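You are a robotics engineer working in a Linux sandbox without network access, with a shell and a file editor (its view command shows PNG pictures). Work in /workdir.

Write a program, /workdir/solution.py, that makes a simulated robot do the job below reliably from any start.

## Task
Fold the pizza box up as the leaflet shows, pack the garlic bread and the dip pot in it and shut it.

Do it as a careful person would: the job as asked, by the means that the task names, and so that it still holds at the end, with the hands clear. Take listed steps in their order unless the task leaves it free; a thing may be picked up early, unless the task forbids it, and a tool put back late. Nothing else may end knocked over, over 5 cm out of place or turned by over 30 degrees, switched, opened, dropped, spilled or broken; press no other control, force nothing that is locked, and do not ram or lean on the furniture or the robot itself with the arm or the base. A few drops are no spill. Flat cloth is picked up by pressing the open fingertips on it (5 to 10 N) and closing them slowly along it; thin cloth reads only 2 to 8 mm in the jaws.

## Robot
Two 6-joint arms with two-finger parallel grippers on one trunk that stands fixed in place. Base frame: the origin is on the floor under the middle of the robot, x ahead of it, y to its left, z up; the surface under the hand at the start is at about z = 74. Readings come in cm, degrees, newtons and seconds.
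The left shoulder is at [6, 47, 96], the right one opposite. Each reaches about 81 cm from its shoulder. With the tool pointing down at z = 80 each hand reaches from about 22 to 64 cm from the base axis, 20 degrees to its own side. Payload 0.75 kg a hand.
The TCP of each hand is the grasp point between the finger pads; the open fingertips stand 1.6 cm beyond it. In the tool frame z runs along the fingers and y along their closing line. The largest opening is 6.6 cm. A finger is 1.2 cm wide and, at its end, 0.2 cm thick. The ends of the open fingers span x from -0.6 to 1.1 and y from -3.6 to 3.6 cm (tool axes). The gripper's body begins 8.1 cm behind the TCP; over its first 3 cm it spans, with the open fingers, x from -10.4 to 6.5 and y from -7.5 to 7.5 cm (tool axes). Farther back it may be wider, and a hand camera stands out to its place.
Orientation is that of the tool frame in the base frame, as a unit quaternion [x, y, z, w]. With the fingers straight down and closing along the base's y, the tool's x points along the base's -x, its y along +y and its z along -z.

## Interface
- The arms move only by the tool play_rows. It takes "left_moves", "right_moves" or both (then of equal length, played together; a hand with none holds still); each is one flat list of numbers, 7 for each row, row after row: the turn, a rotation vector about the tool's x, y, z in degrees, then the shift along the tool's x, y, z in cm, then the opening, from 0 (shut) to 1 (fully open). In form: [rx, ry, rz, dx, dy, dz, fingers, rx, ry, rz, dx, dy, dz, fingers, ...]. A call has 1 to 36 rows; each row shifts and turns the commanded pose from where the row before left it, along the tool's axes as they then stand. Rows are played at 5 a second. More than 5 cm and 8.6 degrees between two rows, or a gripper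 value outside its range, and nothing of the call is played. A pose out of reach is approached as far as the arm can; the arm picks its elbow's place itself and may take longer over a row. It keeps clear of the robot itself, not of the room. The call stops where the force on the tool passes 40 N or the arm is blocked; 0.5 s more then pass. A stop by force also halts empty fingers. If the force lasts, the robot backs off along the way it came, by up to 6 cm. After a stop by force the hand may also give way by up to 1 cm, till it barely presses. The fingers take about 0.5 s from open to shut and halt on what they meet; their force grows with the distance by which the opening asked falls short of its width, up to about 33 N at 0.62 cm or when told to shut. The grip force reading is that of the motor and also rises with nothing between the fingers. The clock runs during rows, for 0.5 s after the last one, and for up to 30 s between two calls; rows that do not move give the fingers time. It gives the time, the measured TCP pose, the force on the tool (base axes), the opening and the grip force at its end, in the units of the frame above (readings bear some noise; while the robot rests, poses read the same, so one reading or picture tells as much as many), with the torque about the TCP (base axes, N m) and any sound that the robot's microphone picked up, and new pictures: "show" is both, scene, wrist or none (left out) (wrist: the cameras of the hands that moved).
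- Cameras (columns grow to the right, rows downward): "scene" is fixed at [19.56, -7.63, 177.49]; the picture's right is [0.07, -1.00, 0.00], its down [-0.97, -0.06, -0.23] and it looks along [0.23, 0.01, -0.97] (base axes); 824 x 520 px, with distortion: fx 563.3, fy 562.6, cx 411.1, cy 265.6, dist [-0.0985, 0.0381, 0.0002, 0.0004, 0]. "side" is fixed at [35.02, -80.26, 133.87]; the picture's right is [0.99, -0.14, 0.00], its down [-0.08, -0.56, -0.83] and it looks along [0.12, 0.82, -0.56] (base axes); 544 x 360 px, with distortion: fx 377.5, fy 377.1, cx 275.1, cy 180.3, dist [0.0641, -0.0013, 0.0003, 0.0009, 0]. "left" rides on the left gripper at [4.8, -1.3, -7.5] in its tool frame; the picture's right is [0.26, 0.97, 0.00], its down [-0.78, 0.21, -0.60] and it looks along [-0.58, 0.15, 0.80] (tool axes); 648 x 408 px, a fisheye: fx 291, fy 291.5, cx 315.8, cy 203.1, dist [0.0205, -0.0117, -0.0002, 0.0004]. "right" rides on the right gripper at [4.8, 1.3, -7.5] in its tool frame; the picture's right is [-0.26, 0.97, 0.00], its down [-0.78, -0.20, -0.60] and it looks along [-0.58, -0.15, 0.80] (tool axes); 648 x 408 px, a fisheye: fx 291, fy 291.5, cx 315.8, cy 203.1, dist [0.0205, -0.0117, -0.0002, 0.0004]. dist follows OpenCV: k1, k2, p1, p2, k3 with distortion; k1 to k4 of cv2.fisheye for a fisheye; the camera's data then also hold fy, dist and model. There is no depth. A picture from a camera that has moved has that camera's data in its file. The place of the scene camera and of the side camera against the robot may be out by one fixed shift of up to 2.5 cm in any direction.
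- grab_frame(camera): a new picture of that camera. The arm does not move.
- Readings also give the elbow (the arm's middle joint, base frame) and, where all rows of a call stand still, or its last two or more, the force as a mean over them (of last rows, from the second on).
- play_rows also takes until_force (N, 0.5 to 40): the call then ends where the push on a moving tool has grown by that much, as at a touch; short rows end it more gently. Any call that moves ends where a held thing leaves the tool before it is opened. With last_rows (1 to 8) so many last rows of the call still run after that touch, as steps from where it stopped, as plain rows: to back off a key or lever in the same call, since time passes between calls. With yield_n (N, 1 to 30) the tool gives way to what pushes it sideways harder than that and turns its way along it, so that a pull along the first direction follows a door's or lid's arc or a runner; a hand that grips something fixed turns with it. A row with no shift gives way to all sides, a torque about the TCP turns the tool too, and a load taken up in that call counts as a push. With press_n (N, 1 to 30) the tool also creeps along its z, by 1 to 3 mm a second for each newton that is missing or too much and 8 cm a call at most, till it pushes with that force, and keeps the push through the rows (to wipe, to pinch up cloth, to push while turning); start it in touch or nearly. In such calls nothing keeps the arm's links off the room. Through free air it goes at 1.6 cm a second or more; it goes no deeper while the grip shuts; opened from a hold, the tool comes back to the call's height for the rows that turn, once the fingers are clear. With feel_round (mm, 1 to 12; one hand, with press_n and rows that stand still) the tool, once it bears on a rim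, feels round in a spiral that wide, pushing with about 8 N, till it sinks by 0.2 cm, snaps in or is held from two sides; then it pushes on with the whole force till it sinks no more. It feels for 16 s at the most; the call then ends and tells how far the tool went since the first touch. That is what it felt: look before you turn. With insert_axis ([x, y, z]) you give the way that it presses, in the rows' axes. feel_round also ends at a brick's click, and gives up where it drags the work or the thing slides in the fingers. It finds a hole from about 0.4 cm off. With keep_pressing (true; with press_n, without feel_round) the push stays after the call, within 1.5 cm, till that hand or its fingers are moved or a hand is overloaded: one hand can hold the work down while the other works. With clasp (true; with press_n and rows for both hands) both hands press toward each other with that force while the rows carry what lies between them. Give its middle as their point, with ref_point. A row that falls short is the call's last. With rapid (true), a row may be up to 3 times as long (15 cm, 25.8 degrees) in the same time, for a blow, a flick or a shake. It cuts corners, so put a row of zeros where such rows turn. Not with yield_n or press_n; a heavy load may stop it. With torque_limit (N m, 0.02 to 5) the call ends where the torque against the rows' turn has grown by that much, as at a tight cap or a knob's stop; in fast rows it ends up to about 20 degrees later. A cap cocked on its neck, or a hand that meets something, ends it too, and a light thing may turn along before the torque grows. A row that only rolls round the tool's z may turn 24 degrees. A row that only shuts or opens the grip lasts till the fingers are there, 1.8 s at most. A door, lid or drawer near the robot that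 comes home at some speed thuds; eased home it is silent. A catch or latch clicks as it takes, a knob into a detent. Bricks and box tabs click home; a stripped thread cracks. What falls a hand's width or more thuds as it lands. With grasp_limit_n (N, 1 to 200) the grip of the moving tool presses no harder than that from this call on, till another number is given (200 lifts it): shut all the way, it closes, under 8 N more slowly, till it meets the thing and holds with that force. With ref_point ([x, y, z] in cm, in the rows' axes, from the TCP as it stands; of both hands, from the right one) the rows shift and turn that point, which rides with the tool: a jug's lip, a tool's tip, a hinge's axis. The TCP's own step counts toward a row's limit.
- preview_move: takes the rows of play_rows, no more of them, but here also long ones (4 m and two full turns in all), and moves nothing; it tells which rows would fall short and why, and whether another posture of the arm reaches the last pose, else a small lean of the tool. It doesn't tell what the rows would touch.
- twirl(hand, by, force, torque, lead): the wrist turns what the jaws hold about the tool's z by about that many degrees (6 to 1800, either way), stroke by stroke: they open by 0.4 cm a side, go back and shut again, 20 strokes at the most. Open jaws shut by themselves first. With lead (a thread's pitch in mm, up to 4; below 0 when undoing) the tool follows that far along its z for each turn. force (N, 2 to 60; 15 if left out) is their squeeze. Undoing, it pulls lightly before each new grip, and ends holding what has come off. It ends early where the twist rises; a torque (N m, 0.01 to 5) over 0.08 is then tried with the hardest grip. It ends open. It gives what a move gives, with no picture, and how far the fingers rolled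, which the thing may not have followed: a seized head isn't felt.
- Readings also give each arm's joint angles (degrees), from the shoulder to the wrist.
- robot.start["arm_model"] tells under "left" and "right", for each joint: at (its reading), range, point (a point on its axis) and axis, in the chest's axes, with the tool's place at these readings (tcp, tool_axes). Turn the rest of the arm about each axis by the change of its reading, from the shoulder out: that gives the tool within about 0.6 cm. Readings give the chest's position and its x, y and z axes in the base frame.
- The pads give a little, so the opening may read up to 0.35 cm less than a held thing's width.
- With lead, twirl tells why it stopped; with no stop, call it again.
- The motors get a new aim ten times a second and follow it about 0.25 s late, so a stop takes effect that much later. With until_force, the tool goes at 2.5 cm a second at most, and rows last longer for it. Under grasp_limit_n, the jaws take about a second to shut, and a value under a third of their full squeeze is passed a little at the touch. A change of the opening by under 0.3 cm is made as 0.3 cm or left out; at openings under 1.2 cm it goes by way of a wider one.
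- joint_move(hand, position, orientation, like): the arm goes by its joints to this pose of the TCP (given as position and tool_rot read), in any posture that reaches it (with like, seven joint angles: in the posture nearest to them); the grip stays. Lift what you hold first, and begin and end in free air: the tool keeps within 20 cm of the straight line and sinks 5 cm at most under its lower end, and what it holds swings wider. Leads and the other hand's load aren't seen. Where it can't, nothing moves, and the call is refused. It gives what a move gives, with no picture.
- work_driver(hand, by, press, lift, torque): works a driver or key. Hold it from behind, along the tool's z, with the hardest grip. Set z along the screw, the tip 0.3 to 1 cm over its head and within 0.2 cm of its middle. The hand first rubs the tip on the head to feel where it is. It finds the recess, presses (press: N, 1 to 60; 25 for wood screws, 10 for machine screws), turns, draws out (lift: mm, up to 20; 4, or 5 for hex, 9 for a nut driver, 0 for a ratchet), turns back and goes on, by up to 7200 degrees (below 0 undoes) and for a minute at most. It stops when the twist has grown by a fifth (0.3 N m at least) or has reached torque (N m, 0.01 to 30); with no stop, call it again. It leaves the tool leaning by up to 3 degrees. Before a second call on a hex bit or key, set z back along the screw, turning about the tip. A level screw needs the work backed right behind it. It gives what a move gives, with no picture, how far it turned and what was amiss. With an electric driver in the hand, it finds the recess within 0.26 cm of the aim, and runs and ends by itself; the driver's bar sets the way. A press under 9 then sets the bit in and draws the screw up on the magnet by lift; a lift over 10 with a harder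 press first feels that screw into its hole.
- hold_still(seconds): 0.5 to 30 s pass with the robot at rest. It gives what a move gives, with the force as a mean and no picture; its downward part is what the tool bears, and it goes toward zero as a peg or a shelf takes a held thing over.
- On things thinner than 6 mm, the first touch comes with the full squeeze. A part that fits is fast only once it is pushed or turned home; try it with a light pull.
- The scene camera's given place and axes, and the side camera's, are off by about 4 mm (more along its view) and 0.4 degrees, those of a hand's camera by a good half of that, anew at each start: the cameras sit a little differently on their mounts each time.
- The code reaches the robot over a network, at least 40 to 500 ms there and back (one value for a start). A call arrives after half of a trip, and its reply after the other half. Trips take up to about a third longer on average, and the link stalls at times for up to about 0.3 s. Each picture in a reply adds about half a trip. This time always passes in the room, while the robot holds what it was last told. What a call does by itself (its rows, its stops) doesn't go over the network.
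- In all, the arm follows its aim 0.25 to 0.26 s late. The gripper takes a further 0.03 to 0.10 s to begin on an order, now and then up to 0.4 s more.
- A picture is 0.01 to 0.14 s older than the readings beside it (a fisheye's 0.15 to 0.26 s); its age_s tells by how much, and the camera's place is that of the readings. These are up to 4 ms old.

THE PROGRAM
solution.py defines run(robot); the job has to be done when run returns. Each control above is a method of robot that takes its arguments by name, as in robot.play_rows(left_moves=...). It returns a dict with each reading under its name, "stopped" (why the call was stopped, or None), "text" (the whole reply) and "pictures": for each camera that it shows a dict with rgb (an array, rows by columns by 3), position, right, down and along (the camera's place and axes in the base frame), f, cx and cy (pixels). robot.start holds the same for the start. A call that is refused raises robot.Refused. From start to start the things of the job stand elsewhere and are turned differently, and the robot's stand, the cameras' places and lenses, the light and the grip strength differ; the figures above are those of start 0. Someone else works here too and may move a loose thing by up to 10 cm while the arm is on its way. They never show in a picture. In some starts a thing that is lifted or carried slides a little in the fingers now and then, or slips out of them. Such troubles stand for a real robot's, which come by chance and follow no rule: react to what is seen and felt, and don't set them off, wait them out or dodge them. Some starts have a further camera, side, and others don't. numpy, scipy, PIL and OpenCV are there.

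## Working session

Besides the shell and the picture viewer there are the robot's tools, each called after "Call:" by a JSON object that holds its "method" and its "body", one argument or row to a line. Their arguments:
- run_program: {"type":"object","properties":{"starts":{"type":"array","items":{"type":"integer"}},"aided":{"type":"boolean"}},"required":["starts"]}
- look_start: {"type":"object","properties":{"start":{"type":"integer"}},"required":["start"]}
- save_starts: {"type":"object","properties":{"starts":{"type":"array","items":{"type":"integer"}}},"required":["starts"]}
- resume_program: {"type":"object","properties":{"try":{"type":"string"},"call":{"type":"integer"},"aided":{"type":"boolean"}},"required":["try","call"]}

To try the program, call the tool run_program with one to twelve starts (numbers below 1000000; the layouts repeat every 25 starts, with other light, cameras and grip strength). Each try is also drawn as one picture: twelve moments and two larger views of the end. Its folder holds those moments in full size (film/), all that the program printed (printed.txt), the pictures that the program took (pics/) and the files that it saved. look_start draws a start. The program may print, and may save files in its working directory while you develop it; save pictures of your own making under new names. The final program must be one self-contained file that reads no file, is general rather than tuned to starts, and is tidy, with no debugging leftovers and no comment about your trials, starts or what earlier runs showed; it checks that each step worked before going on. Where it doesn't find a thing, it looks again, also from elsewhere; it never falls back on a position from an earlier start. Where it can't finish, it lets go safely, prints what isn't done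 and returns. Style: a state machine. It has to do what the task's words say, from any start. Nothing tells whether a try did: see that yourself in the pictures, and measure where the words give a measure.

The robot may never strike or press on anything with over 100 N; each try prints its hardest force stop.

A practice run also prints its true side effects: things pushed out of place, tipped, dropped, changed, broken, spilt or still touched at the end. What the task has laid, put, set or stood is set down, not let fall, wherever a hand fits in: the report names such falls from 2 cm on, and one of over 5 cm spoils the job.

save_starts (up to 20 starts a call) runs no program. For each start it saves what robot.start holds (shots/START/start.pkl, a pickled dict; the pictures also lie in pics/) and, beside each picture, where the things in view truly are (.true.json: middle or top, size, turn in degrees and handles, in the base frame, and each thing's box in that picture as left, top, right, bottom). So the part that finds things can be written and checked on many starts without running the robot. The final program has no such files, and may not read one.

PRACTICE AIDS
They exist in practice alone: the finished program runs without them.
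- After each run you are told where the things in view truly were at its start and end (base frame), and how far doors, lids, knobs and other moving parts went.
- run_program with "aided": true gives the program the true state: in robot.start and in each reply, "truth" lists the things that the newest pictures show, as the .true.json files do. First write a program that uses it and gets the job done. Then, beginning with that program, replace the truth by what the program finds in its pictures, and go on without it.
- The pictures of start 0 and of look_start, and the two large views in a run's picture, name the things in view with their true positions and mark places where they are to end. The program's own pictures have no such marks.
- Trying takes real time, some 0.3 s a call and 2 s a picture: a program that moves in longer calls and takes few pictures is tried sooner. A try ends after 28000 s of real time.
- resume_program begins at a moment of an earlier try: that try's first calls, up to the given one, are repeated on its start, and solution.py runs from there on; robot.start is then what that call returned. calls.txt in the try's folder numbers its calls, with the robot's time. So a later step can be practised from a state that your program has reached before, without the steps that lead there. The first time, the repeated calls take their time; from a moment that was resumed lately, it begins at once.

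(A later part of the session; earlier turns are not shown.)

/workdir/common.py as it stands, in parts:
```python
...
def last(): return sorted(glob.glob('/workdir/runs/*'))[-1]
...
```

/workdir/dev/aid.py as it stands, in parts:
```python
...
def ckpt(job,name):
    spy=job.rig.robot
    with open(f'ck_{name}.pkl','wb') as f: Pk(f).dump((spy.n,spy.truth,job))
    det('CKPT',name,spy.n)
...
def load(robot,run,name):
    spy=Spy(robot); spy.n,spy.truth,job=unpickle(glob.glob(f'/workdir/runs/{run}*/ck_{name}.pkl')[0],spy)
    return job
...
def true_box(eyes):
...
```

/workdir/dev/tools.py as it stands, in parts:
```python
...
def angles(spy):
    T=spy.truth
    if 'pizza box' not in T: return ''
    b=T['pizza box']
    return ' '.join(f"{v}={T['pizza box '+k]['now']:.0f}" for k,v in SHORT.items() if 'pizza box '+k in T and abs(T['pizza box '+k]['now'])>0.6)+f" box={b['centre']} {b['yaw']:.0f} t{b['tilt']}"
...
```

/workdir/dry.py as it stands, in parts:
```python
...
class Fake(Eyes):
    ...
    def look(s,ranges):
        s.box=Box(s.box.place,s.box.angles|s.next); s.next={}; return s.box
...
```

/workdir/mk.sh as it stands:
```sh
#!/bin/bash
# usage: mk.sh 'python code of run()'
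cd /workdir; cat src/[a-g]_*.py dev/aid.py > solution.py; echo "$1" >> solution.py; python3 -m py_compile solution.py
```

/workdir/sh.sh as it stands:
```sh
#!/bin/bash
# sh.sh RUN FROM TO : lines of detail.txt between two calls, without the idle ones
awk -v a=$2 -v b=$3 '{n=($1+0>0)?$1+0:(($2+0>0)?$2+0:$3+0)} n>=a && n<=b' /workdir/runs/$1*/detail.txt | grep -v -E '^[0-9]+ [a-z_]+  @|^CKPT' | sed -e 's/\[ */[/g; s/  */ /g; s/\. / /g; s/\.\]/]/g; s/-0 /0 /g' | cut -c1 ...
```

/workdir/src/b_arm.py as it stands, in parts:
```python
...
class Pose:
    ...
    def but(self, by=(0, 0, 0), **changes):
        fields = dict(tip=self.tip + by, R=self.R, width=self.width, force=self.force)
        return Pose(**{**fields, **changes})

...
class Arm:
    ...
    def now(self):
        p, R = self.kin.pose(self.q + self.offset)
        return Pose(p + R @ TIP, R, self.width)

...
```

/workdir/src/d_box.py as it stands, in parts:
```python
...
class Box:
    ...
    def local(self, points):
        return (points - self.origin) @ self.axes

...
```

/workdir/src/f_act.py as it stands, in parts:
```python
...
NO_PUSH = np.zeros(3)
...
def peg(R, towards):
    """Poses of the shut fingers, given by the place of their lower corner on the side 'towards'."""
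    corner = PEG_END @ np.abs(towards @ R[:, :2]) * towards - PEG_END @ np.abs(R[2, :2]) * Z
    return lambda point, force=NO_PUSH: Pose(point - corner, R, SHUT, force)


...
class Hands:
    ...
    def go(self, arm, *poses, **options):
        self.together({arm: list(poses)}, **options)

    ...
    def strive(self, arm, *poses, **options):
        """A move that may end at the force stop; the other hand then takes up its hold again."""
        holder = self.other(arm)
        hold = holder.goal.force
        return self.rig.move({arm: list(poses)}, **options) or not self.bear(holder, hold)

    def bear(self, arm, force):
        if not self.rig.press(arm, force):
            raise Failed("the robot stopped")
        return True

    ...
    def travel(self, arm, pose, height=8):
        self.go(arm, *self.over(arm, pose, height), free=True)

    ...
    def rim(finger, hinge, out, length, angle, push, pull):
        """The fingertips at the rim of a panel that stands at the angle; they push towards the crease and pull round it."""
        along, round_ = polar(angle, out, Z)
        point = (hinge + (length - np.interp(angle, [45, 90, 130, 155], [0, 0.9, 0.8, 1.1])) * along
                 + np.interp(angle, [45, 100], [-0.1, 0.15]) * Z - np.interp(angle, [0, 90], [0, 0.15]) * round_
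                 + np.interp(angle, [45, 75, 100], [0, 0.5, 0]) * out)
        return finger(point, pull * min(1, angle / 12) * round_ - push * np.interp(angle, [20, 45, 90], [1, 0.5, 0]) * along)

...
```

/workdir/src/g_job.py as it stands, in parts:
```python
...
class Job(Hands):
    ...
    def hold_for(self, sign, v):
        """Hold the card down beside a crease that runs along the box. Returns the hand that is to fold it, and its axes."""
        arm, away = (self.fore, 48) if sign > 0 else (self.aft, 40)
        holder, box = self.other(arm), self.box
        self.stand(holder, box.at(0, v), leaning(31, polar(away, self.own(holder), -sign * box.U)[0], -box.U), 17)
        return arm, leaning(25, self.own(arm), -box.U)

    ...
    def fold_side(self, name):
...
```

Call:
{"method": "resume_program", "body": {
  "try": "runs/100_start0",
  "call": 201,
  "aided": true
}}

```text
start 0: the program ran to its end; ended at 488 s after 25 calls; force stops 7, the hardest at 40 N; side effects: none; picture: runs/101_start0/film.png
truly, at the start (base frame, cm): pizza box middle [40.5, -10.1, 74.1], turned 8.0 degrees; garlic bread middle [51.2, 33.2, 75.2], turned 118.0 degrees; pizza box inside top [40.5, -9.9, 74.3], turned 8.0 degrees; dip pot middle [52.6, -38.2, 75.1], turned -71.0 degrees; pizza box lid middle [37.2, 13.4, 74.1], turned to 0.0 degrees (shut 90.0, open 0.0); pizza box left front ear middle [30.7, -23.8, 74.1], turned to -0.0 degrees (shut 90.0, open 0.0); pizza box back wall middle [38.8, 1.9, 74.1], turned to -0.0 degrees (shut 90.0, open 0.0); pizza box left lid wing middle [26.6, 12.3, 74.1], turned to 0.0 degrees (shut 90.0, open 0.0); pizza box front wall middle [42.2, -22.1, 74.1], turned to -0.0 degrees (shut 90.0, open 0.0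); pizza box wall top middle [42.6, -24.9, 74.1], turned to -0.0 degrees (shut 90.0, open 0.0); pizza box inner wall middle [43.0, -27.6, 74.1], turned to 0.0 degrees (shut 90.0, open 0.0); pizza box left back ear middle [27.3, 0.3, 74.1], turned to 0.0 degrees (shut 90.0, open 0.0); pizza box left side middle [29.0, -11.7, 74.1], turned to 0.0 degrees (shut 90.0, open 0.0); pizza box right lid wing middle [47.7, 15.2, 74.1], turned to 0.0 degrees (shut 90.0, open 0.0); pizza box lid flap middle [35.7, 24.5, 74.1], turned to 0.0 degrees (shut 90.0, open 0.0); pizza box right back ear middle [50.3, 3.5, 74.1], turned to 0.0 degrees (shut 90.0, open 0.0)
truly, at the end (base frame, cm): pizza box middle [39.2, -9.8, 74.2], turned -18.0 degrees; garlic bread middle [56.9, 49.3, 75.2], turned -179.0 degrees; pizza box inside top [39.3, -9.6, 74.3], turned -18.0 degrees; dip pot middle [57.0, -48.5, 75.1], turned -90.0 degrees; pizza box wall top middle [34.5, -23.9, 74.2], turned to -0.0 degrees (shut 90.0, open 0.0); pizza box inner wall middle [33.7, -26.5, 74.2], turned to -0.0 degrees (shut 90.0, open 0.0); pizza box front wall middle [35.4, -21.3, 74.2], turned to 0.1 degrees (shut 90.0, open 0.0); pizza box left front ear middle [24.4, -17.7, 74.4], turned to 0.0 degrees (shut 90.0, open 0.0); pizza box right front ear middle [45.9, -24.2, 76.6], turned to -37.4 degrees (shut 90.0, open 0.0); pizza box left lid wing middle [36.7, 16.4, 74.2], turned to 0.1 degrees (shut 90.0, open 0.0); pizza box left side middle [28.2, -6.1, 74.4], turned to 5.6 degrees (shut 90.0, open 0.0); pizza box right side middle [47.9, -12.6, 76.6], turned to 91.3 degrees (shut 90.0, open 0.0); pizza box lid flap middle [50.2, 23.3, 74.2], turned to 0.0 degrees (shut 90.0, open 0.0); pizza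 box lid middle [46.7, 12.8, 74.2], turned to -0.0 degrees (shut 90.0, open 0.0); pizza box left back ear middle [32.0, 5.4, 74.4], turned to 0.1 degrees (shut 90.0, open 0.0); pizza box back wall middle [43.1, 1.8, 74.2], turned to 0.0 degrees (shut 90.0, open 0.0)
truly, parts that move: pizza box lid turns from 90 (shut) to 0 (open) degrees: 0 at the start, 0 to 0 on the way, -0 at the end; pizza box left front ear turns from 90 (shut) to 0 (open) degrees: -0 at the start, -0 to -0 on the way, 0 at the end; pizza box back wall turns from 90 (shut) to 0 (open) degrees: -0 at the start, -0 to -0 on the way, 0 at the end; pizza box left lid wing turns from 90 (shut) to 0 (open) degrees: 0 at the start, 0 to 0.1 on the way, 0.1 at the end; pizza box front wall turns from 90 (shut) to 0 (open) degrees: -0 at the start, -0 to 0.1 on the way, 0.1 at the end; pizza box wall top turns from 90 (shut) to 0 (open) degrees: -0 at the start, -0 to -0 on the way, -0 at the end; pizza box inner wall turns from 90 (shut) to 0 (open) degrees: 0 at the start, 0 to 0 on the way, -0 at the end; pizza box left back ear turns from 90 (shut) to 0 (open) degrees: 0 at the start, 0 to 0.1 on the way, 0.1 at the end
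0 12 3/-0.05/0.3/-0.9/0.0 3/-0.05/0.2/-2.3/0.0
-4.5 12 3/-0.05/0.2/-0.9/0.0 3/-0.05/0.2/-0.8/0.1 6/-0.05/0.9/0.0/0.7 6/-0.05/1.9/2.0/0.7 6/-0.05/2.6/2.4/0.7 6/-0.05/3.0/2.6/0.7 6/-0.05/3.1/2.7/0.7 6/-0.05/3.2/2.7/0.7 6/-0.05/3.6/2.9/0.7 6/-0.05/3.7/2.7/0.7 6/-0.05/2.5/-1.3/0.7
```

```bash
cd /workdir && cat > /tmp/e.py <<'E'
def run(robot):
    global PICS; PICS=False
    s=load(robot,'100_start1','sides'); spy=s.rig.robot; s.tries=[]
    s.fold_side('far'); ckpt(s,'near'); print(spy.n)
    def tr(): return f"{s.box.local(arm.now().tip)[0]+14.56:.2f}/{arm.now().tip[2]-74:.2f}/F{np.linalg.norm(spy.last[arm.name+'_contact_force']):.0f}"
    arm,R=s.hold_for(-1,3)
    for level,F in ((0.05,0),(-.1,0),(-.1,1),(-.3,1)):
        box=s.look(); out=-box.U; f=peg(R,-out); hinge=box.at(-9.17,3.7)
        at=lambda r,l,F=0: f(hinge+(4.87+r)*out+l*Z,-F*Z)
        s.travel(arm,at(.8,.6),8 if level>0 else 1); s.go(arm,at(.8,0),at(.8,-.1,2),step=.4); L=[tr()]
        for r in (.4,0,-.3,-.6): s.strive(arm,at(r,level,F)); L.append(tr())
        print(level,F,*L,'box',true_box(s.eyes).place-box.place); s.go(arm,at(1,.6))
E
./mk.sh "$(cat /tmp/e.py)"
```

```text
(no output)
```

Call:
{"method": "resume_program", "body": {
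  "try": "runs/100_start1",
  "call": 47,
  "aided": true
}}

```text
start 1: the program ran to its end; ended at 165 s after 48 calls; force stops 0; side effects: pizza box is still touched; picture: runs/102_start1/film.png
truly, at the start (base frame, cm): pizza box middle [38.6, -1.4, 74.1], turned 7.0 degrees; garlic bread middle [56.6, 39.3, 75.2], turned 115.0 degrees; pizza box inside top [38.5, -1.2, 74.3], turned 7.0 degrees; dip pot middle [41.4, -38.5, 75.1], turned 73.0 degrees; pizza box back wall middle [37.0, 10.6, 74.1], turned to -0.0 degrees (shut 90.0, open 0.0); pizza box left back ear middle [25.5, 9.0, 74.1], turned to 0.0 degrees (shut 90.0, open 0.0); pizza box lid middle [35.5, 22.1, 74.1], turned to 0.0 degrees (shut 90.0, open 0.0); pizza box left lid wing middle [24.9, 21.1, 74.1], turned to 0.0 degrees (shut 90.0, open 0.0); pizza box right back ear middle [48.5, 12.1, 74.1], turned to 0.0 degrees (shut 90.0, open 0.0); pizza box left side middle [27.0, -2.9, 74.1], turned to 0.0 degrees (shut 90.0, open 0.0); pizza box left front ear middle [28.7, -15.1, 74.1], turned to -0.0 degrees (shut 90.0, open 0.0); pizza box right lid wing middle [46.0, 23.8, 74.1], turned to 0.0 degrees (shut 90.0, open 0.0); pizza box front wall middle [40.1, -13.4, 74.1], turned to -0.0 degrees (shut 90.0, open 0.0); pizza box wall top middle [40.5, -16.2, 74.1], turned to -0.0 degrees (shut 90.0, open 0.0); pizza box inner wall middle [40.9, -18.9, 74.1], turned to 0.0 degrees (shut 90.0, open 0.0); pizza box right side middle [50.1, 0.1, 74.1], turned to 0.0 degrees (shut 90.0, open 0.0)
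truly, at the end (base frame, cm): pizza box middle [38.9, -7.1, 74.1], turned -16.0 degrees; garlic bread middle [56.3, 49.0, 75.2], turned -180.0 degrees; pizza box inside top [39.0, -6.9, 74.3], turned -16.0 degrees; dip pot middle [56.3, -48.5, 75.1], turned 58.0 degrees; pizza box left side middle [27.8, -3.8, 74.1], turned to -0.0 degrees (shut 90.0, open 0.0); pizza box right side middle [47.6, -9.7, 76.6], turned to 91.6 degrees (shut 90.0, open 0.0); pizza box left back ear middle [31.2, 7.8, 74.2], turned to 0.0 degrees (shut 90.0, open 0.0); pizza box back wall middle [42.3, 4.5, 74.1], turned to 0.0 degrees (shut 90.0, open 0.0); pizza box right back ear middle [52.5, 0.9, 76.6], turned to -37.1 degrees (shut 90.0, open 0.0); pizza box front wall middle [35.5, -18.7, 74.2], turned to 0.0 degrees (shut 90.0, open 0.0); pizza box left front ear middle [24.3, -15.6, 74.2], turned to 0.0 degrees (shut 90.0, open 0.0); pizza box wall top middle [34.7, -21.4, 74.2], turned to -0.0 degrees (shut 90.0, open 0.0); pizza box inner wall middle [33.9, -24.0, 74.2], turned to -0.0 degrees (shut 90.0, open 0.0); pizza box left lid wing middle [35.5, 19.0, 74.2], turned to 0.0 degrees (shut 90.0, open 0.0); pizza box lid middle [45.6, 15.7, 74.1], turned to -0.0 degrees (shut 90.0, open 0.0); pizza box right lid wing middle [55.9, 13.0, 74.2], turned to 0.0 degrees (shut 90.0, open 0.0)
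truly, parts that move: pizza box back wall turns from 90 (shut) to 0 (open) degrees: -0 at the start, -0 to -0 on the way, 0 at the end; pizza box left back ear turns from 90 (shut) to 0 (open) degrees: 0 at the start, 0 to 0 on the way, 0 at the end; pizza box lid turns from 90 (shut) to 0 (open) degrees: 0 at the start, 0 to 0 on the way, -0 at the end; pizza box left lid wing turns from 90 (shut) to 0 (open) degrees: 0 at the start, 0 to 0 on the way, 0 at the end; pizza box right back ear turns from 90 (shut) to 0 (open) degrees: 0 at the start, -71 to 0 on the way, -37.1 at the end; pizza box left side turns from 90 (shut) to 0 (open) degrees: 0 at the start, 0 to 0 on the way, -0 at the end; pizza box left front ear turns from 90 (shut) to 0 (open) degrees: -0 at the start, -0 to -0 on the way, 0 at the end; pizza box right lid wing turns from 90 (shut) to 0 (open) degrees: 0 at the start, 0 to 0 on the way, 0 at the end
64
0.05 0 -0.65/-0.08/F15 -0.64/0.03/F15 -0.30/-0.04/F16 -0.26/0.02/F18 -0.22/-0.05/F25 box [0. 0. 0.]
-0.1 0 -0.64/-0.11/F12 -0.64/-0.07/F16 -0.32/-0.05/F16 -0.26/-0.07/F21 -0.27/-0.06/F30 box [0. 0. 0.]
-0.1 1 -0.78/-0.03/F14 -0.83/-0.07/F19 -0.57/-0.05/F19 -0.29/-0.06/F22 -0.22/-0.05/F27 box [0. 0. 0.]
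-0.3 1 -0.62/-0.03/F12 -0.68/-0.06/F22 -0.55/-0.02/F24 -0.41/-0.05/F26 -0.18/-0.03/F30 box [0. 0. 0.]
```

```bash
cd /workdir && cat > /tmp/e.py <<'E'
def run(robot):
    global PICS; PICS=False
    s=load(robot,'102_start1','near'); spy=s.rig.robot; s.tries=[]
    def tr(): return f"{true_box(s.eyes).angles['near side']:.0f}:{s.box.local(arm.now().tip)[0]+14.56:.2f}/{arm.now().tip[2]-74:.2f}/F{np.linalg.norm(spy.last[arm.name+'_contact_force']):.0f}"
    arm,R=s.hold_for(-1,3); h=8
    for push,pull,down in ((10,8,2),(13,8,2),(8,6,2),(11,5,0)):
        box=s.look(); out=-box.U; f=peg(R,-out); hinge=box.at(-9.17,3.7)
        at=lambda r,l,F=0: f(hinge+(4.87+r)*out+l*Z,-F*Z)
        s.travel(arm,at(.8,.6),h); h=1; s.go(arm,at(.8,0),at(.8,-.1,2),at(.5,-.1),at(.2,-.1),at(-.2,-.1),step=.4); L=[tr()]
        off=arm.now().tip-at(0,0).tip; off-=box.V*(off@box.V); hinge=hinge+off
        p=at(0,0).but(force=-down*Z-push*out); s.strive(arm,p.but(force=p.force*.6),p); L.append(tr())
        for a in (2,4,6,9,12,15,18,22,27,33):
            s.strive(arm,s.rim(f,hinge,out,4.87,a,push,pull)); L.append(tr())
            if a>4 and true_box(s.eyes).angles['near side']<.5: break
        s.go(arm,arm.goal.but(2*out,force=NO_PUSH)); L.append(tr())
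        print(push,pull,*L,'box',true_box(s.eyes).place-box.place)
        if s.look().angles['near side']>2: break
E
./mk.sh "$(cat /tmp/e.py)"
```

```text
(no output)
```

Call:
{"method": "resume_program", "body": {
  "try": "runs/102_start1",
  "call": 64,
  "aided": true
}}

```text
start 1: the program ran to its end; ended at 180 s after 46 calls; force stops 0; side effects: pizza box is still touched; picture: runs/103_start1/film.png
truly, at the start (base frame, cm): pizza box middle [38.6, -1.4, 74.1], turned 7.0 degrees; garlic bread middle [56.6, 39.3, 75.2], turned 115.0 degrees; pizza box inside top [38.5, -1.2, 74.3], turned 7.0 degrees; dip pot middle [41.4, -38.5, 75.1], turned 73.0 degrees; pizza box back wall middle [37.0, 10.6, 74.1], turned to -0.0 degrees (shut 90.0, open 0.0); pizza box left back ear middle [25.5, 9.0, 74.1], turned to 0.0 degrees (shut 90.0, open 0.0); pizza box lid middle [35.5, 22.1, 74.1], turned to 0.0 degrees (shut 90.0, open 0.0); pizza box left lid wing middle [24.9, 21.1, 74.1], turned to 0.0 degrees (shut 90.0, open 0.0); pizza box right back ear middle [48.5, 12.1, 74.1], turned to 0.0 degrees (shut 90.0, open 0.0); pizza box left side middle [27.0, -2.9, 74.1], turned to 0.0 degrees (shut 90.0, open 0.0); pizza box left front ear middle [28.7, -15.1, 74.1], turned to -0.0 degrees (shut 90.0, open 0.0); pizza box right lid wing middle [46.0, 23.8, 74.1], turned to 0.0 degrees (shut 90.0, open 0.0); pizza box front wall middle [40.1, -13.4, 74.1], turned to -0.0 degrees (shut 90.0, open 0.0); pizza box wall top middle [40.5, -16.2, 74.1], turned to -0.0 degrees (shut 90.0, open 0.0); pizza box inner wall middle [40.9, -18.9, 74.1], turned to 0.0 degrees (shut 90.0, open 0.0); pizza box right side middle [50.1, 0.1,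 74.1], turned to 0.0 degrees (shut 90.0, open 0.0)
truly, at the end (base frame, cm): pizza box middle [39.8, -7.5, 74.1], turned -18.0 degrees; garlic bread middle [56.3, 49.0, 75.2], turned -180.0 degrees; pizza box inside top [39.9, -7.4, 74.3], turned -18.0 degrees; dip pot middle [56.3, -48.5, 75.1], turned 58.0 degrees; pizza box left side middle [28.8, -4.0, 74.1], turned to -0.0 degrees (shut 90.0, open 0.0); pizza box right side middle [48.5, -10.3, 76.6], turned to 91.4 degrees (shut 90.0, open 0.0); pizza box left back ear middle [32.5, 7.5, 74.2], turned to 0.1 degrees (shut 90.0, open 0.0); pizza box back wall middle [43.5, 4.0, 74.1], turned to 0.0 degrees (shut 90.0, open 0.0); pizza box right back ear middle [53.6, 0.1, 76.6], turned to -37.0 degrees (shut 90.0, open 0.0); pizza box front wall middle [36.1, -19.1, 74.2], turned to 0.0 degrees (shut 90.0, open 0.0); pizza box left front ear middle [25.0, -15.6, 74.2], turned to 0.1 degrees (shut 90.0, open 0.0); pizza box right front ear middle [46.6, -22.0, 76.6], turned to -37.0 degrees (shut 90.0, open 0.0); pizza box wall top middle [35.2, -21.7, 74.2], turned to -0.0 degrees (shut 90.0, open 0.0); pizza box inner wall middle [34.4, -24.3, 74.2], turned to -0.0 degrees (shut 90.0, open 0.0); pizza box left lid wing middle [37.1, 18.6, 74.2], turned to 0.0 degrees (shut 90.0, open 0.0); pizza box lid middle [47.1, 15.0, 74.1], turned to -0.0 degrees (shut 90.0, open 0.0)
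truly, parts that move: pizza box back wall turns from 90 (shut) to 0 (open) degrees: -0 at the start, -0 to -0 on the way, 0 at the end; pizza box left back ear turns from 90 (shut) to 0 (open) degrees: 0 at the start, 0 to 0.1 on the way, 0.1 at the end; pizza box lid turns from 90 (shut) to 0 (open) degrees: 0 at the start, 0 to 0 on the way, -0 at the end; pizza box left lid wing turns from 90 (shut) to 0 (open) degrees: 0 at the start, 0 to 0 on the way, 0 at the end; pizza box right back ear turns from 90 (shut) to 0 (open) degrees: 0 at the start, -71 to 0 on the way, -37 at the end; pizza box left side turns from 90 (shut) to 0 (open) degrees: 0 at the start, -0.1 to 11.9 on the way, -0 at the end; pizza box left front ear turns from 90 (shut) to 0 (open) degrees: -0 at the start, -0 to 0.1 on the way, 0.1 at the end; pizza box right lid wing turns from 90 (shut) to 0 (open) degrees: 0 at the start, 0 to 0 on the way, 0 at the end
10 8 0:-0.26/-0.04/F22 -0:0.12/-0.06/F13 0:0.12/0.02/F15 4:0.17/0.34/F15 1:1.32/1.12/F8 1:1.58/1.60/F9 1:1.93/2.25/F10 1:2.11/2.44/F11 1:2.25/2.79/F12 1:2.24/2.85/F11 1:2.16/2.92/F10 1:2.19/3.15/F10 1:-1.03/2.39/F18 box [ 0.3 -0.2 -0.3]
13 8 -0:-0.25/-0.01/F18 0:0.05/0.02/F14 1:0.18/0.04/F14 2:0.24/0.20/F14 5:0.27/0.48/F17 9:0.33/0.79/F16 0:2.36/2.51/F7 0:-1.72/0.85/F18 box [ 0.4 -0.2 -0.9]
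8 6 -0:-0.16/0.11/F22 -0:-0.18/0.01/F11 0:-0.19/0.11/F12 1:-0.28/0.06/F17 4:-0.22/0.39/F16 7:-0.12/0.65/F17 10:-0.08/0.96/F18 12:-0.09/1.03/F17 0:1.61/2.55/F7 0:-1.54/1.56/F18 box [ 0.   0.  -0.1]
11 5 -0:-0.19/0.01/F21 0:-0.10/-0.01/F12 0:-0.02/-0.01/F14 2:0.01/0.20/F17 4:-0.00/0.37/F15 6:0.04/0.51/F18 -0:0.47/1.19/F11 -0:-1.51/1.05/F19 box [ 0.2  0.  -0.3]
```

```bash
cd /workdir && cat > /tmp/e.py <<'E'
def run(robot):
    global PICS; PICS=False
    s=load(robot,'102_start1','near'); spy=s.rig.robot; s.tries=[]
    def tr(): return f"{true_box(s.eyes).angles['near side']:.0f}:{s.box.local(arm.now().tip)[0]+14.56:.2f}/{arm.now().tip[2]-74:.2f}/F{np.linalg.norm(spy.last[arm.name+'_contact_force']):.0f}"
    arm,R=s.hold_for(-1,3); h=8; holder=s.fore
    for push,pull,down in ((15,8,2),(18,8,2),(13,8,2),(20,8,2)):
        box=s.look(); out=-box.U; f=peg(R,-out); hinge=box.at(-9.17,3.7)
        at=lambda r,l,F=0: f(hinge+(4.87+r)*out+l*Z,-F*Z)
        s.bear(holder,-21*Z)
        s.travel(arm,at(.8,.6),h); h=1; s.go(arm,at(.8,0),at(.8,-.1,2),at(.5,-.1),at(.2,-.1),at(-.2,-.1),step=.4); L=[tr()]
        off=arm.now().tip-at(0,0).tip; off-=box.V*(off@box.V); hinge=hinge+off
        s.bear(holder,-21*Z+(push-4)*out); L.append(tr())
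        p=at(0,0).but(force=-down*Z-push*out); s.strive(arm,p.but(force=p.force*.6),p); L.append(tr())
        for a in (2,4,6,9,12,15,18,22,27,33):
            s.strive(arm,s.rim(f,hinge,out,4.87,a,push,pull)); L.append(tr())
            if a>4 and true_box(s.eyes).angles['near side']<.5: break
        s.go(arm,arm.goal.but(2*out,force=NO_PUSH)); L.append(tr())
        print(push,pull,*L,'box',true_box(s.eyes).place-box.place, np.linalg.norm(spy.last[holder.name+'_contact_force']))
        if s.look().angles['near side']>2: break
E
./mk.sh "$(cat /tmp/e.py)"
```

```text
(no output)
```

Call:
{"method": "resume_program", "body": {
  "try": "runs/102_start1",
  "call": 64,
  "aided": true
}}

```text
start 1: the program ran to its end; ended at 154 s after 19 calls; force stops 0; side effects: pizza box is still touched; picture: runs/104_start1/film.png
truly, at the start (base frame, cm): pizza box middle [38.6, -1.4, 74.1], turned 7.0 degrees; garlic bread middle [56.6, 39.3, 75.2], turned 115.0 degrees; pizza box inside top [38.5, -1.2, 74.3], turned 7.0 degrees; dip pot middle [41.4, -38.5, 75.1], turned 73.0 degrees; pizza box back wall middle [37.0, 10.6, 74.1], turned to -0.0 degrees (shut 90.0, open 0.0); pizza box left back ear middle [25.5, 9.0, 74.1], turned to 0.0 degrees (shut 90.0, open 0.0); pizza box lid middle [35.5, 22.1, 74.1], turned to 0.0 degrees (shut 90.0, open 0.0); pizza box left lid wing middle [24.9, 21.1, 74.1], turned to 0.0 degrees (shut 90.0, open 0.0); pizza box right back ear middle [48.5, 12.1, 74.1], turned to 0.0 degrees (shut 90.0, open 0.0); pizza box left side middle [27.0, -2.9, 74.1], turned to 0.0 degrees (shut 90.0, open 0.0); pizza box left front ear middle [28.7, -15.1, 74.1], turned to -0.0 degrees (shut 90.0, open 0.0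); pizza box right lid wing middle [46.0, 23.8, 74.1], turned to 0.0 degrees (shut 90.0, open 0.0); pizza box front wall middle [40.1, -13.4, 74.1], turned to -0.0 degrees (shut 90.0, open 0.0); pizza box wall top middle [40.5, -16.2, 74.1], turned to -0.0 degrees (shut 90.0, open 0.0); pizza box inner wall middle [40.9, -18.9, 74.1], turned to 0.0 degrees (shut 90.0, open 0.0); pizza box right side middle [50.1, 0.1, 74.1], turned to 0.0 degrees (shut 90.0, open 0.0)
truly, at the end (base frame, cm): pizza box middle [38.8, -7.1, 74.1], turned -17.0 degrees; garlic bread middle [56.3, 49.0, 75.2], turned -180.0 degrees; pizza box inside top [38.9, -7.0, 74.3], turned -17.0 degrees; dip pot middle [56.3, -48.5, 75.1], turned 58.0 degrees; pizza box left side middle [27.7, -3.8, 74.3], turned to 2.5 degrees (shut 90.0, open 0.0); pizza box right side middle [47.5, -9.7, 76.6], turned to 91.6 degrees (shut 90.0, open 0.0); pizza box left back ear middle [31.2, 7.8, 74.3], turned to 0.0 degrees (shut 90.0, open 0.0); pizza box back wall middle [42.3, 4.5, 74.2], turned to 0.0 degrees (shut 90.0, open 0.0); pizza box right back ear middle [52.4, 0.9, 76.6], turned to -37.1 degrees (shut 90.0, open 0.0); pizza box front wall middle [35.4, -18.7, 74.2], turned to 0.0 degrees (shut 90.0, open 0.0); pizza box right front ear middle [45.9, -21.4, 76.6], turned to -37.0 degrees (shut 90.0, open 0.0); pizza box left front ear middle [24.2, -15.6, 74.3], turned to 0.0 degrees (shut 90.0, open 0.0); pizza box wall top middle [34.6, -21.4, 74.2], turned to 0.0 degrees (shut 90.0, open 0.0); pizza box inner wall middle [33.8, -24.0, 74.2], turned to -0.0 degrees (shut 90.0, open 0.0); pizza box left lid wing middle [35.5, 19.0, 74.2], turned to 0.0 degrees (shut 90.0, open 0.0); pizza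 box lid middle [45.6, 15.6, 74.2], turned to -0.0 degrees (shut 90.0, open 0.0)
truly, parts that move: pizza box back wall turns from 90 (shut) to 0 (open) degrees: -0 at the start, -0 to -0 on the way, 0 at the end; pizza box left back ear turns from 90 (shut) to 0 (open) degrees: 0 at the start, 0 to 0 on the way, 0 at the end; pizza box lid turns from 90 (shut) to 0 (open) degrees: 0 at the start, 0 to 0 on the way, -0 at the end; pizza box left lid wing turns from 90 (shut) to 0 (open) degrees: 0 at the start, 0 to 0 on the way, 0 at the end; pizza box right back ear turns from 90 (shut) to 0 (open) degrees: 0 at the start, -37.1 to 0 on the way, -37.1 at the end; pizza box left side turns from 90 (shut) to 0 (open) degrees: 0 at the start, 0 to 16.2 on the way, 2.5 at the end; pizza box left front ear turns from 90 (shut) to 0 (open) degrees: -0 at the start, -0 to -0 on the way, 0 at the end; pizza box right lid wing turns from 90 (shut) to 0 (open) degrees: 0 at the start, 0 to 0 on the way, 0 at the end
15 8 0:-0.35/-0.04/F22 0:-0.36/-0.08/F20 0:-0.33/-0.11/F13 0:-0.31/-0.01/F14 0:-0.27/-0.01/F16 2:-0.28/0.14/F18 7:-0.25/0.51/F20 11:-0.19/0.88/F21 12:-0.13/0.96/F20 14:-0.13/1.04/F20 16:-0.08/1.30/F23 7:0.28/1.78/F13 2:2.54/2.94/F9 2:-1.06/2.34/F18 box [-0.1  0.  -0.3] 27.884942173151444
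```

```bash
cd /workdir; ./sh.sh 100_start8 188 262 | cut -c1-130
```

```text
188 let_go l[0.3 0.2 0.1] F10 d47p52 w3.0 top=87 inner=92 @38.4,0.3,177
189 stand back=26 @38.4,0.3,177
190 stand l[0 0.3 0.2] F22 d53p43 @38.5,0.1,177
 STOP 193 stopped in row 18 (right hand): the held thing left the tool; the commanded pose is now the measured one
194 fork r[0.6 0 0.7] F14 d39p41 w0.8 back=24 lid=11 fw=79 @38.5,-0.1,175
196 fork r[0.6 -0.3 1 ] F12 d46p68 w2.5 back=28 fw=42 @38.5,-0.1,174
197 fork_wing r[0.4 -0.1 0.9] F18 d46p73 w2.5 @38.5,-0.1,174
 STOP 200 stopped in row 19 (right hand): the held thing left the tool; the commanded pose is now the measured one
201 fork r[0.3 -0.2 0.1] F14 d31p45 w0.7 lid=14 nw=92 @38.8,0.1,177
203 fork r[0 -0.1 -0.1] F12 d21p19 w2.3 back=31 lid=10 nw=46 @38.8,0.1,177
204 fork_wing r[0 0 -0.1] F14 d20p30 w2.3 @38.8,0.1,177
206 stand back=0 lid=6 @38.8,0.1,177
207 stand r[-0.1 0.3 -0.1] F17 d40p40 lid=0 @38.8,0.1,177
210 stand_back lid=3 @38.6,0.3,177
212 haul l[0.1 0.2 0 ] F8 d47p45 w0.9 top=89 @38.6,0.0,177
213 haul back=4 @34.2,29.1,192
214 let_go l[0.2 0.3 0 ] F12 d27p39 w3.0 inner=90 @34.3,29.1,192
215 stand back=2 @34.2,29.1,192
216 stand r[0.4 0 0.3] F21 d50p21 lid=0 @34.2,29.1,192
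219 sweep l[0 0.1 -0.4] F19 d49p44 r[0 0 -0] F24 d50p21 fw=172 @34.2,29.1,192
221 sweep l[0 0.4 0.2] F22 d53p54 fw=102 @34.2,29.1,192
222 stand_back lid=3 @34.3,28.6,191
224 haul l[0 0.3 -0.3] F7 d27p26 w0.9 top=91 back=3 @34.4,28.1,192
226 let_go l[0.1 0.6 0.2] F12 d27p39 w3.0 inner=88 @34.8,29.0,192
228 stand l[0.2 0.3 0.3] F20 d49p52 lid=0 @34.8,29.0,192
231 sweep r[0.5 0.4 -0.2] F12 d45p20 l[0 -0.1 -0.1] F23 d49p52 nw=168 @34.8,29.0,192
232 dwelt nw=172 @34.8,29.0,192
233 sweep r[0.7 0.1 0.3] F19 d45p35 nw=102 @34.8,29.0,192
234 stand_back lid=3 @34.7,29.5,191
236 haul l[-0.4 0.2 -0.4] F6 d27p26 w0.9 top=93 @34.8,29.1,192
238 let_go l[0.5 0.2 0.3] F10 d47p51 w3.0 inner=86 lid=5 @36.4,-2.7,181
239 stand back=4 @36.4,-2.7,181
240 stand l[0.5 0.3 0.2] F21 d52p38 @36.6,-3.1,180
243 back_wall r[0.2 0.3 -0.3] F15 d46p56 w2.0 back=82 lid=23 nbe=89 fbe=89 @36.7,-3.2,181
245 back_wall r[-0.2 -0.3 -0.2] F9 d35p66 w2.0 back=34 lid=7 nbe=85 fbe=87 @36.7,-3.2,181
247 haul l[0.2 -0.2 0 ] F6 d48p45 w0.9 top=94 lid=6 @36.6,-3.1,182
249 let_go l[0.1 0.1 0.2] F9 d47p52 w3.0 inner=85 @38.2,0.4,177
251 fork r[0.2 0.1 -0.2] F18 d51p108 w0.6 back=28 @38.2,0.4,177
253 fork r[0 0 -0] F16 d42p69 w2.5 @38.2,0.4,177
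254 flap r[0 0.4 -0.2] F9 d44p78 w2.5 @38.2,0.4,177
257 fork r[0.1 0.2 0.1] F15 d47p94 w0.7 back=27 lid=8 flap=85 @38.4,0.8,177
259 fork r[0.2 0.1 0 ] F13 d38p57 w2.5 lid=7 flap=47 @38.3,1.7,177
260 flap r[0 0 -0.2] F9 d40p66 w2.5 @38.3,1.7,177
```

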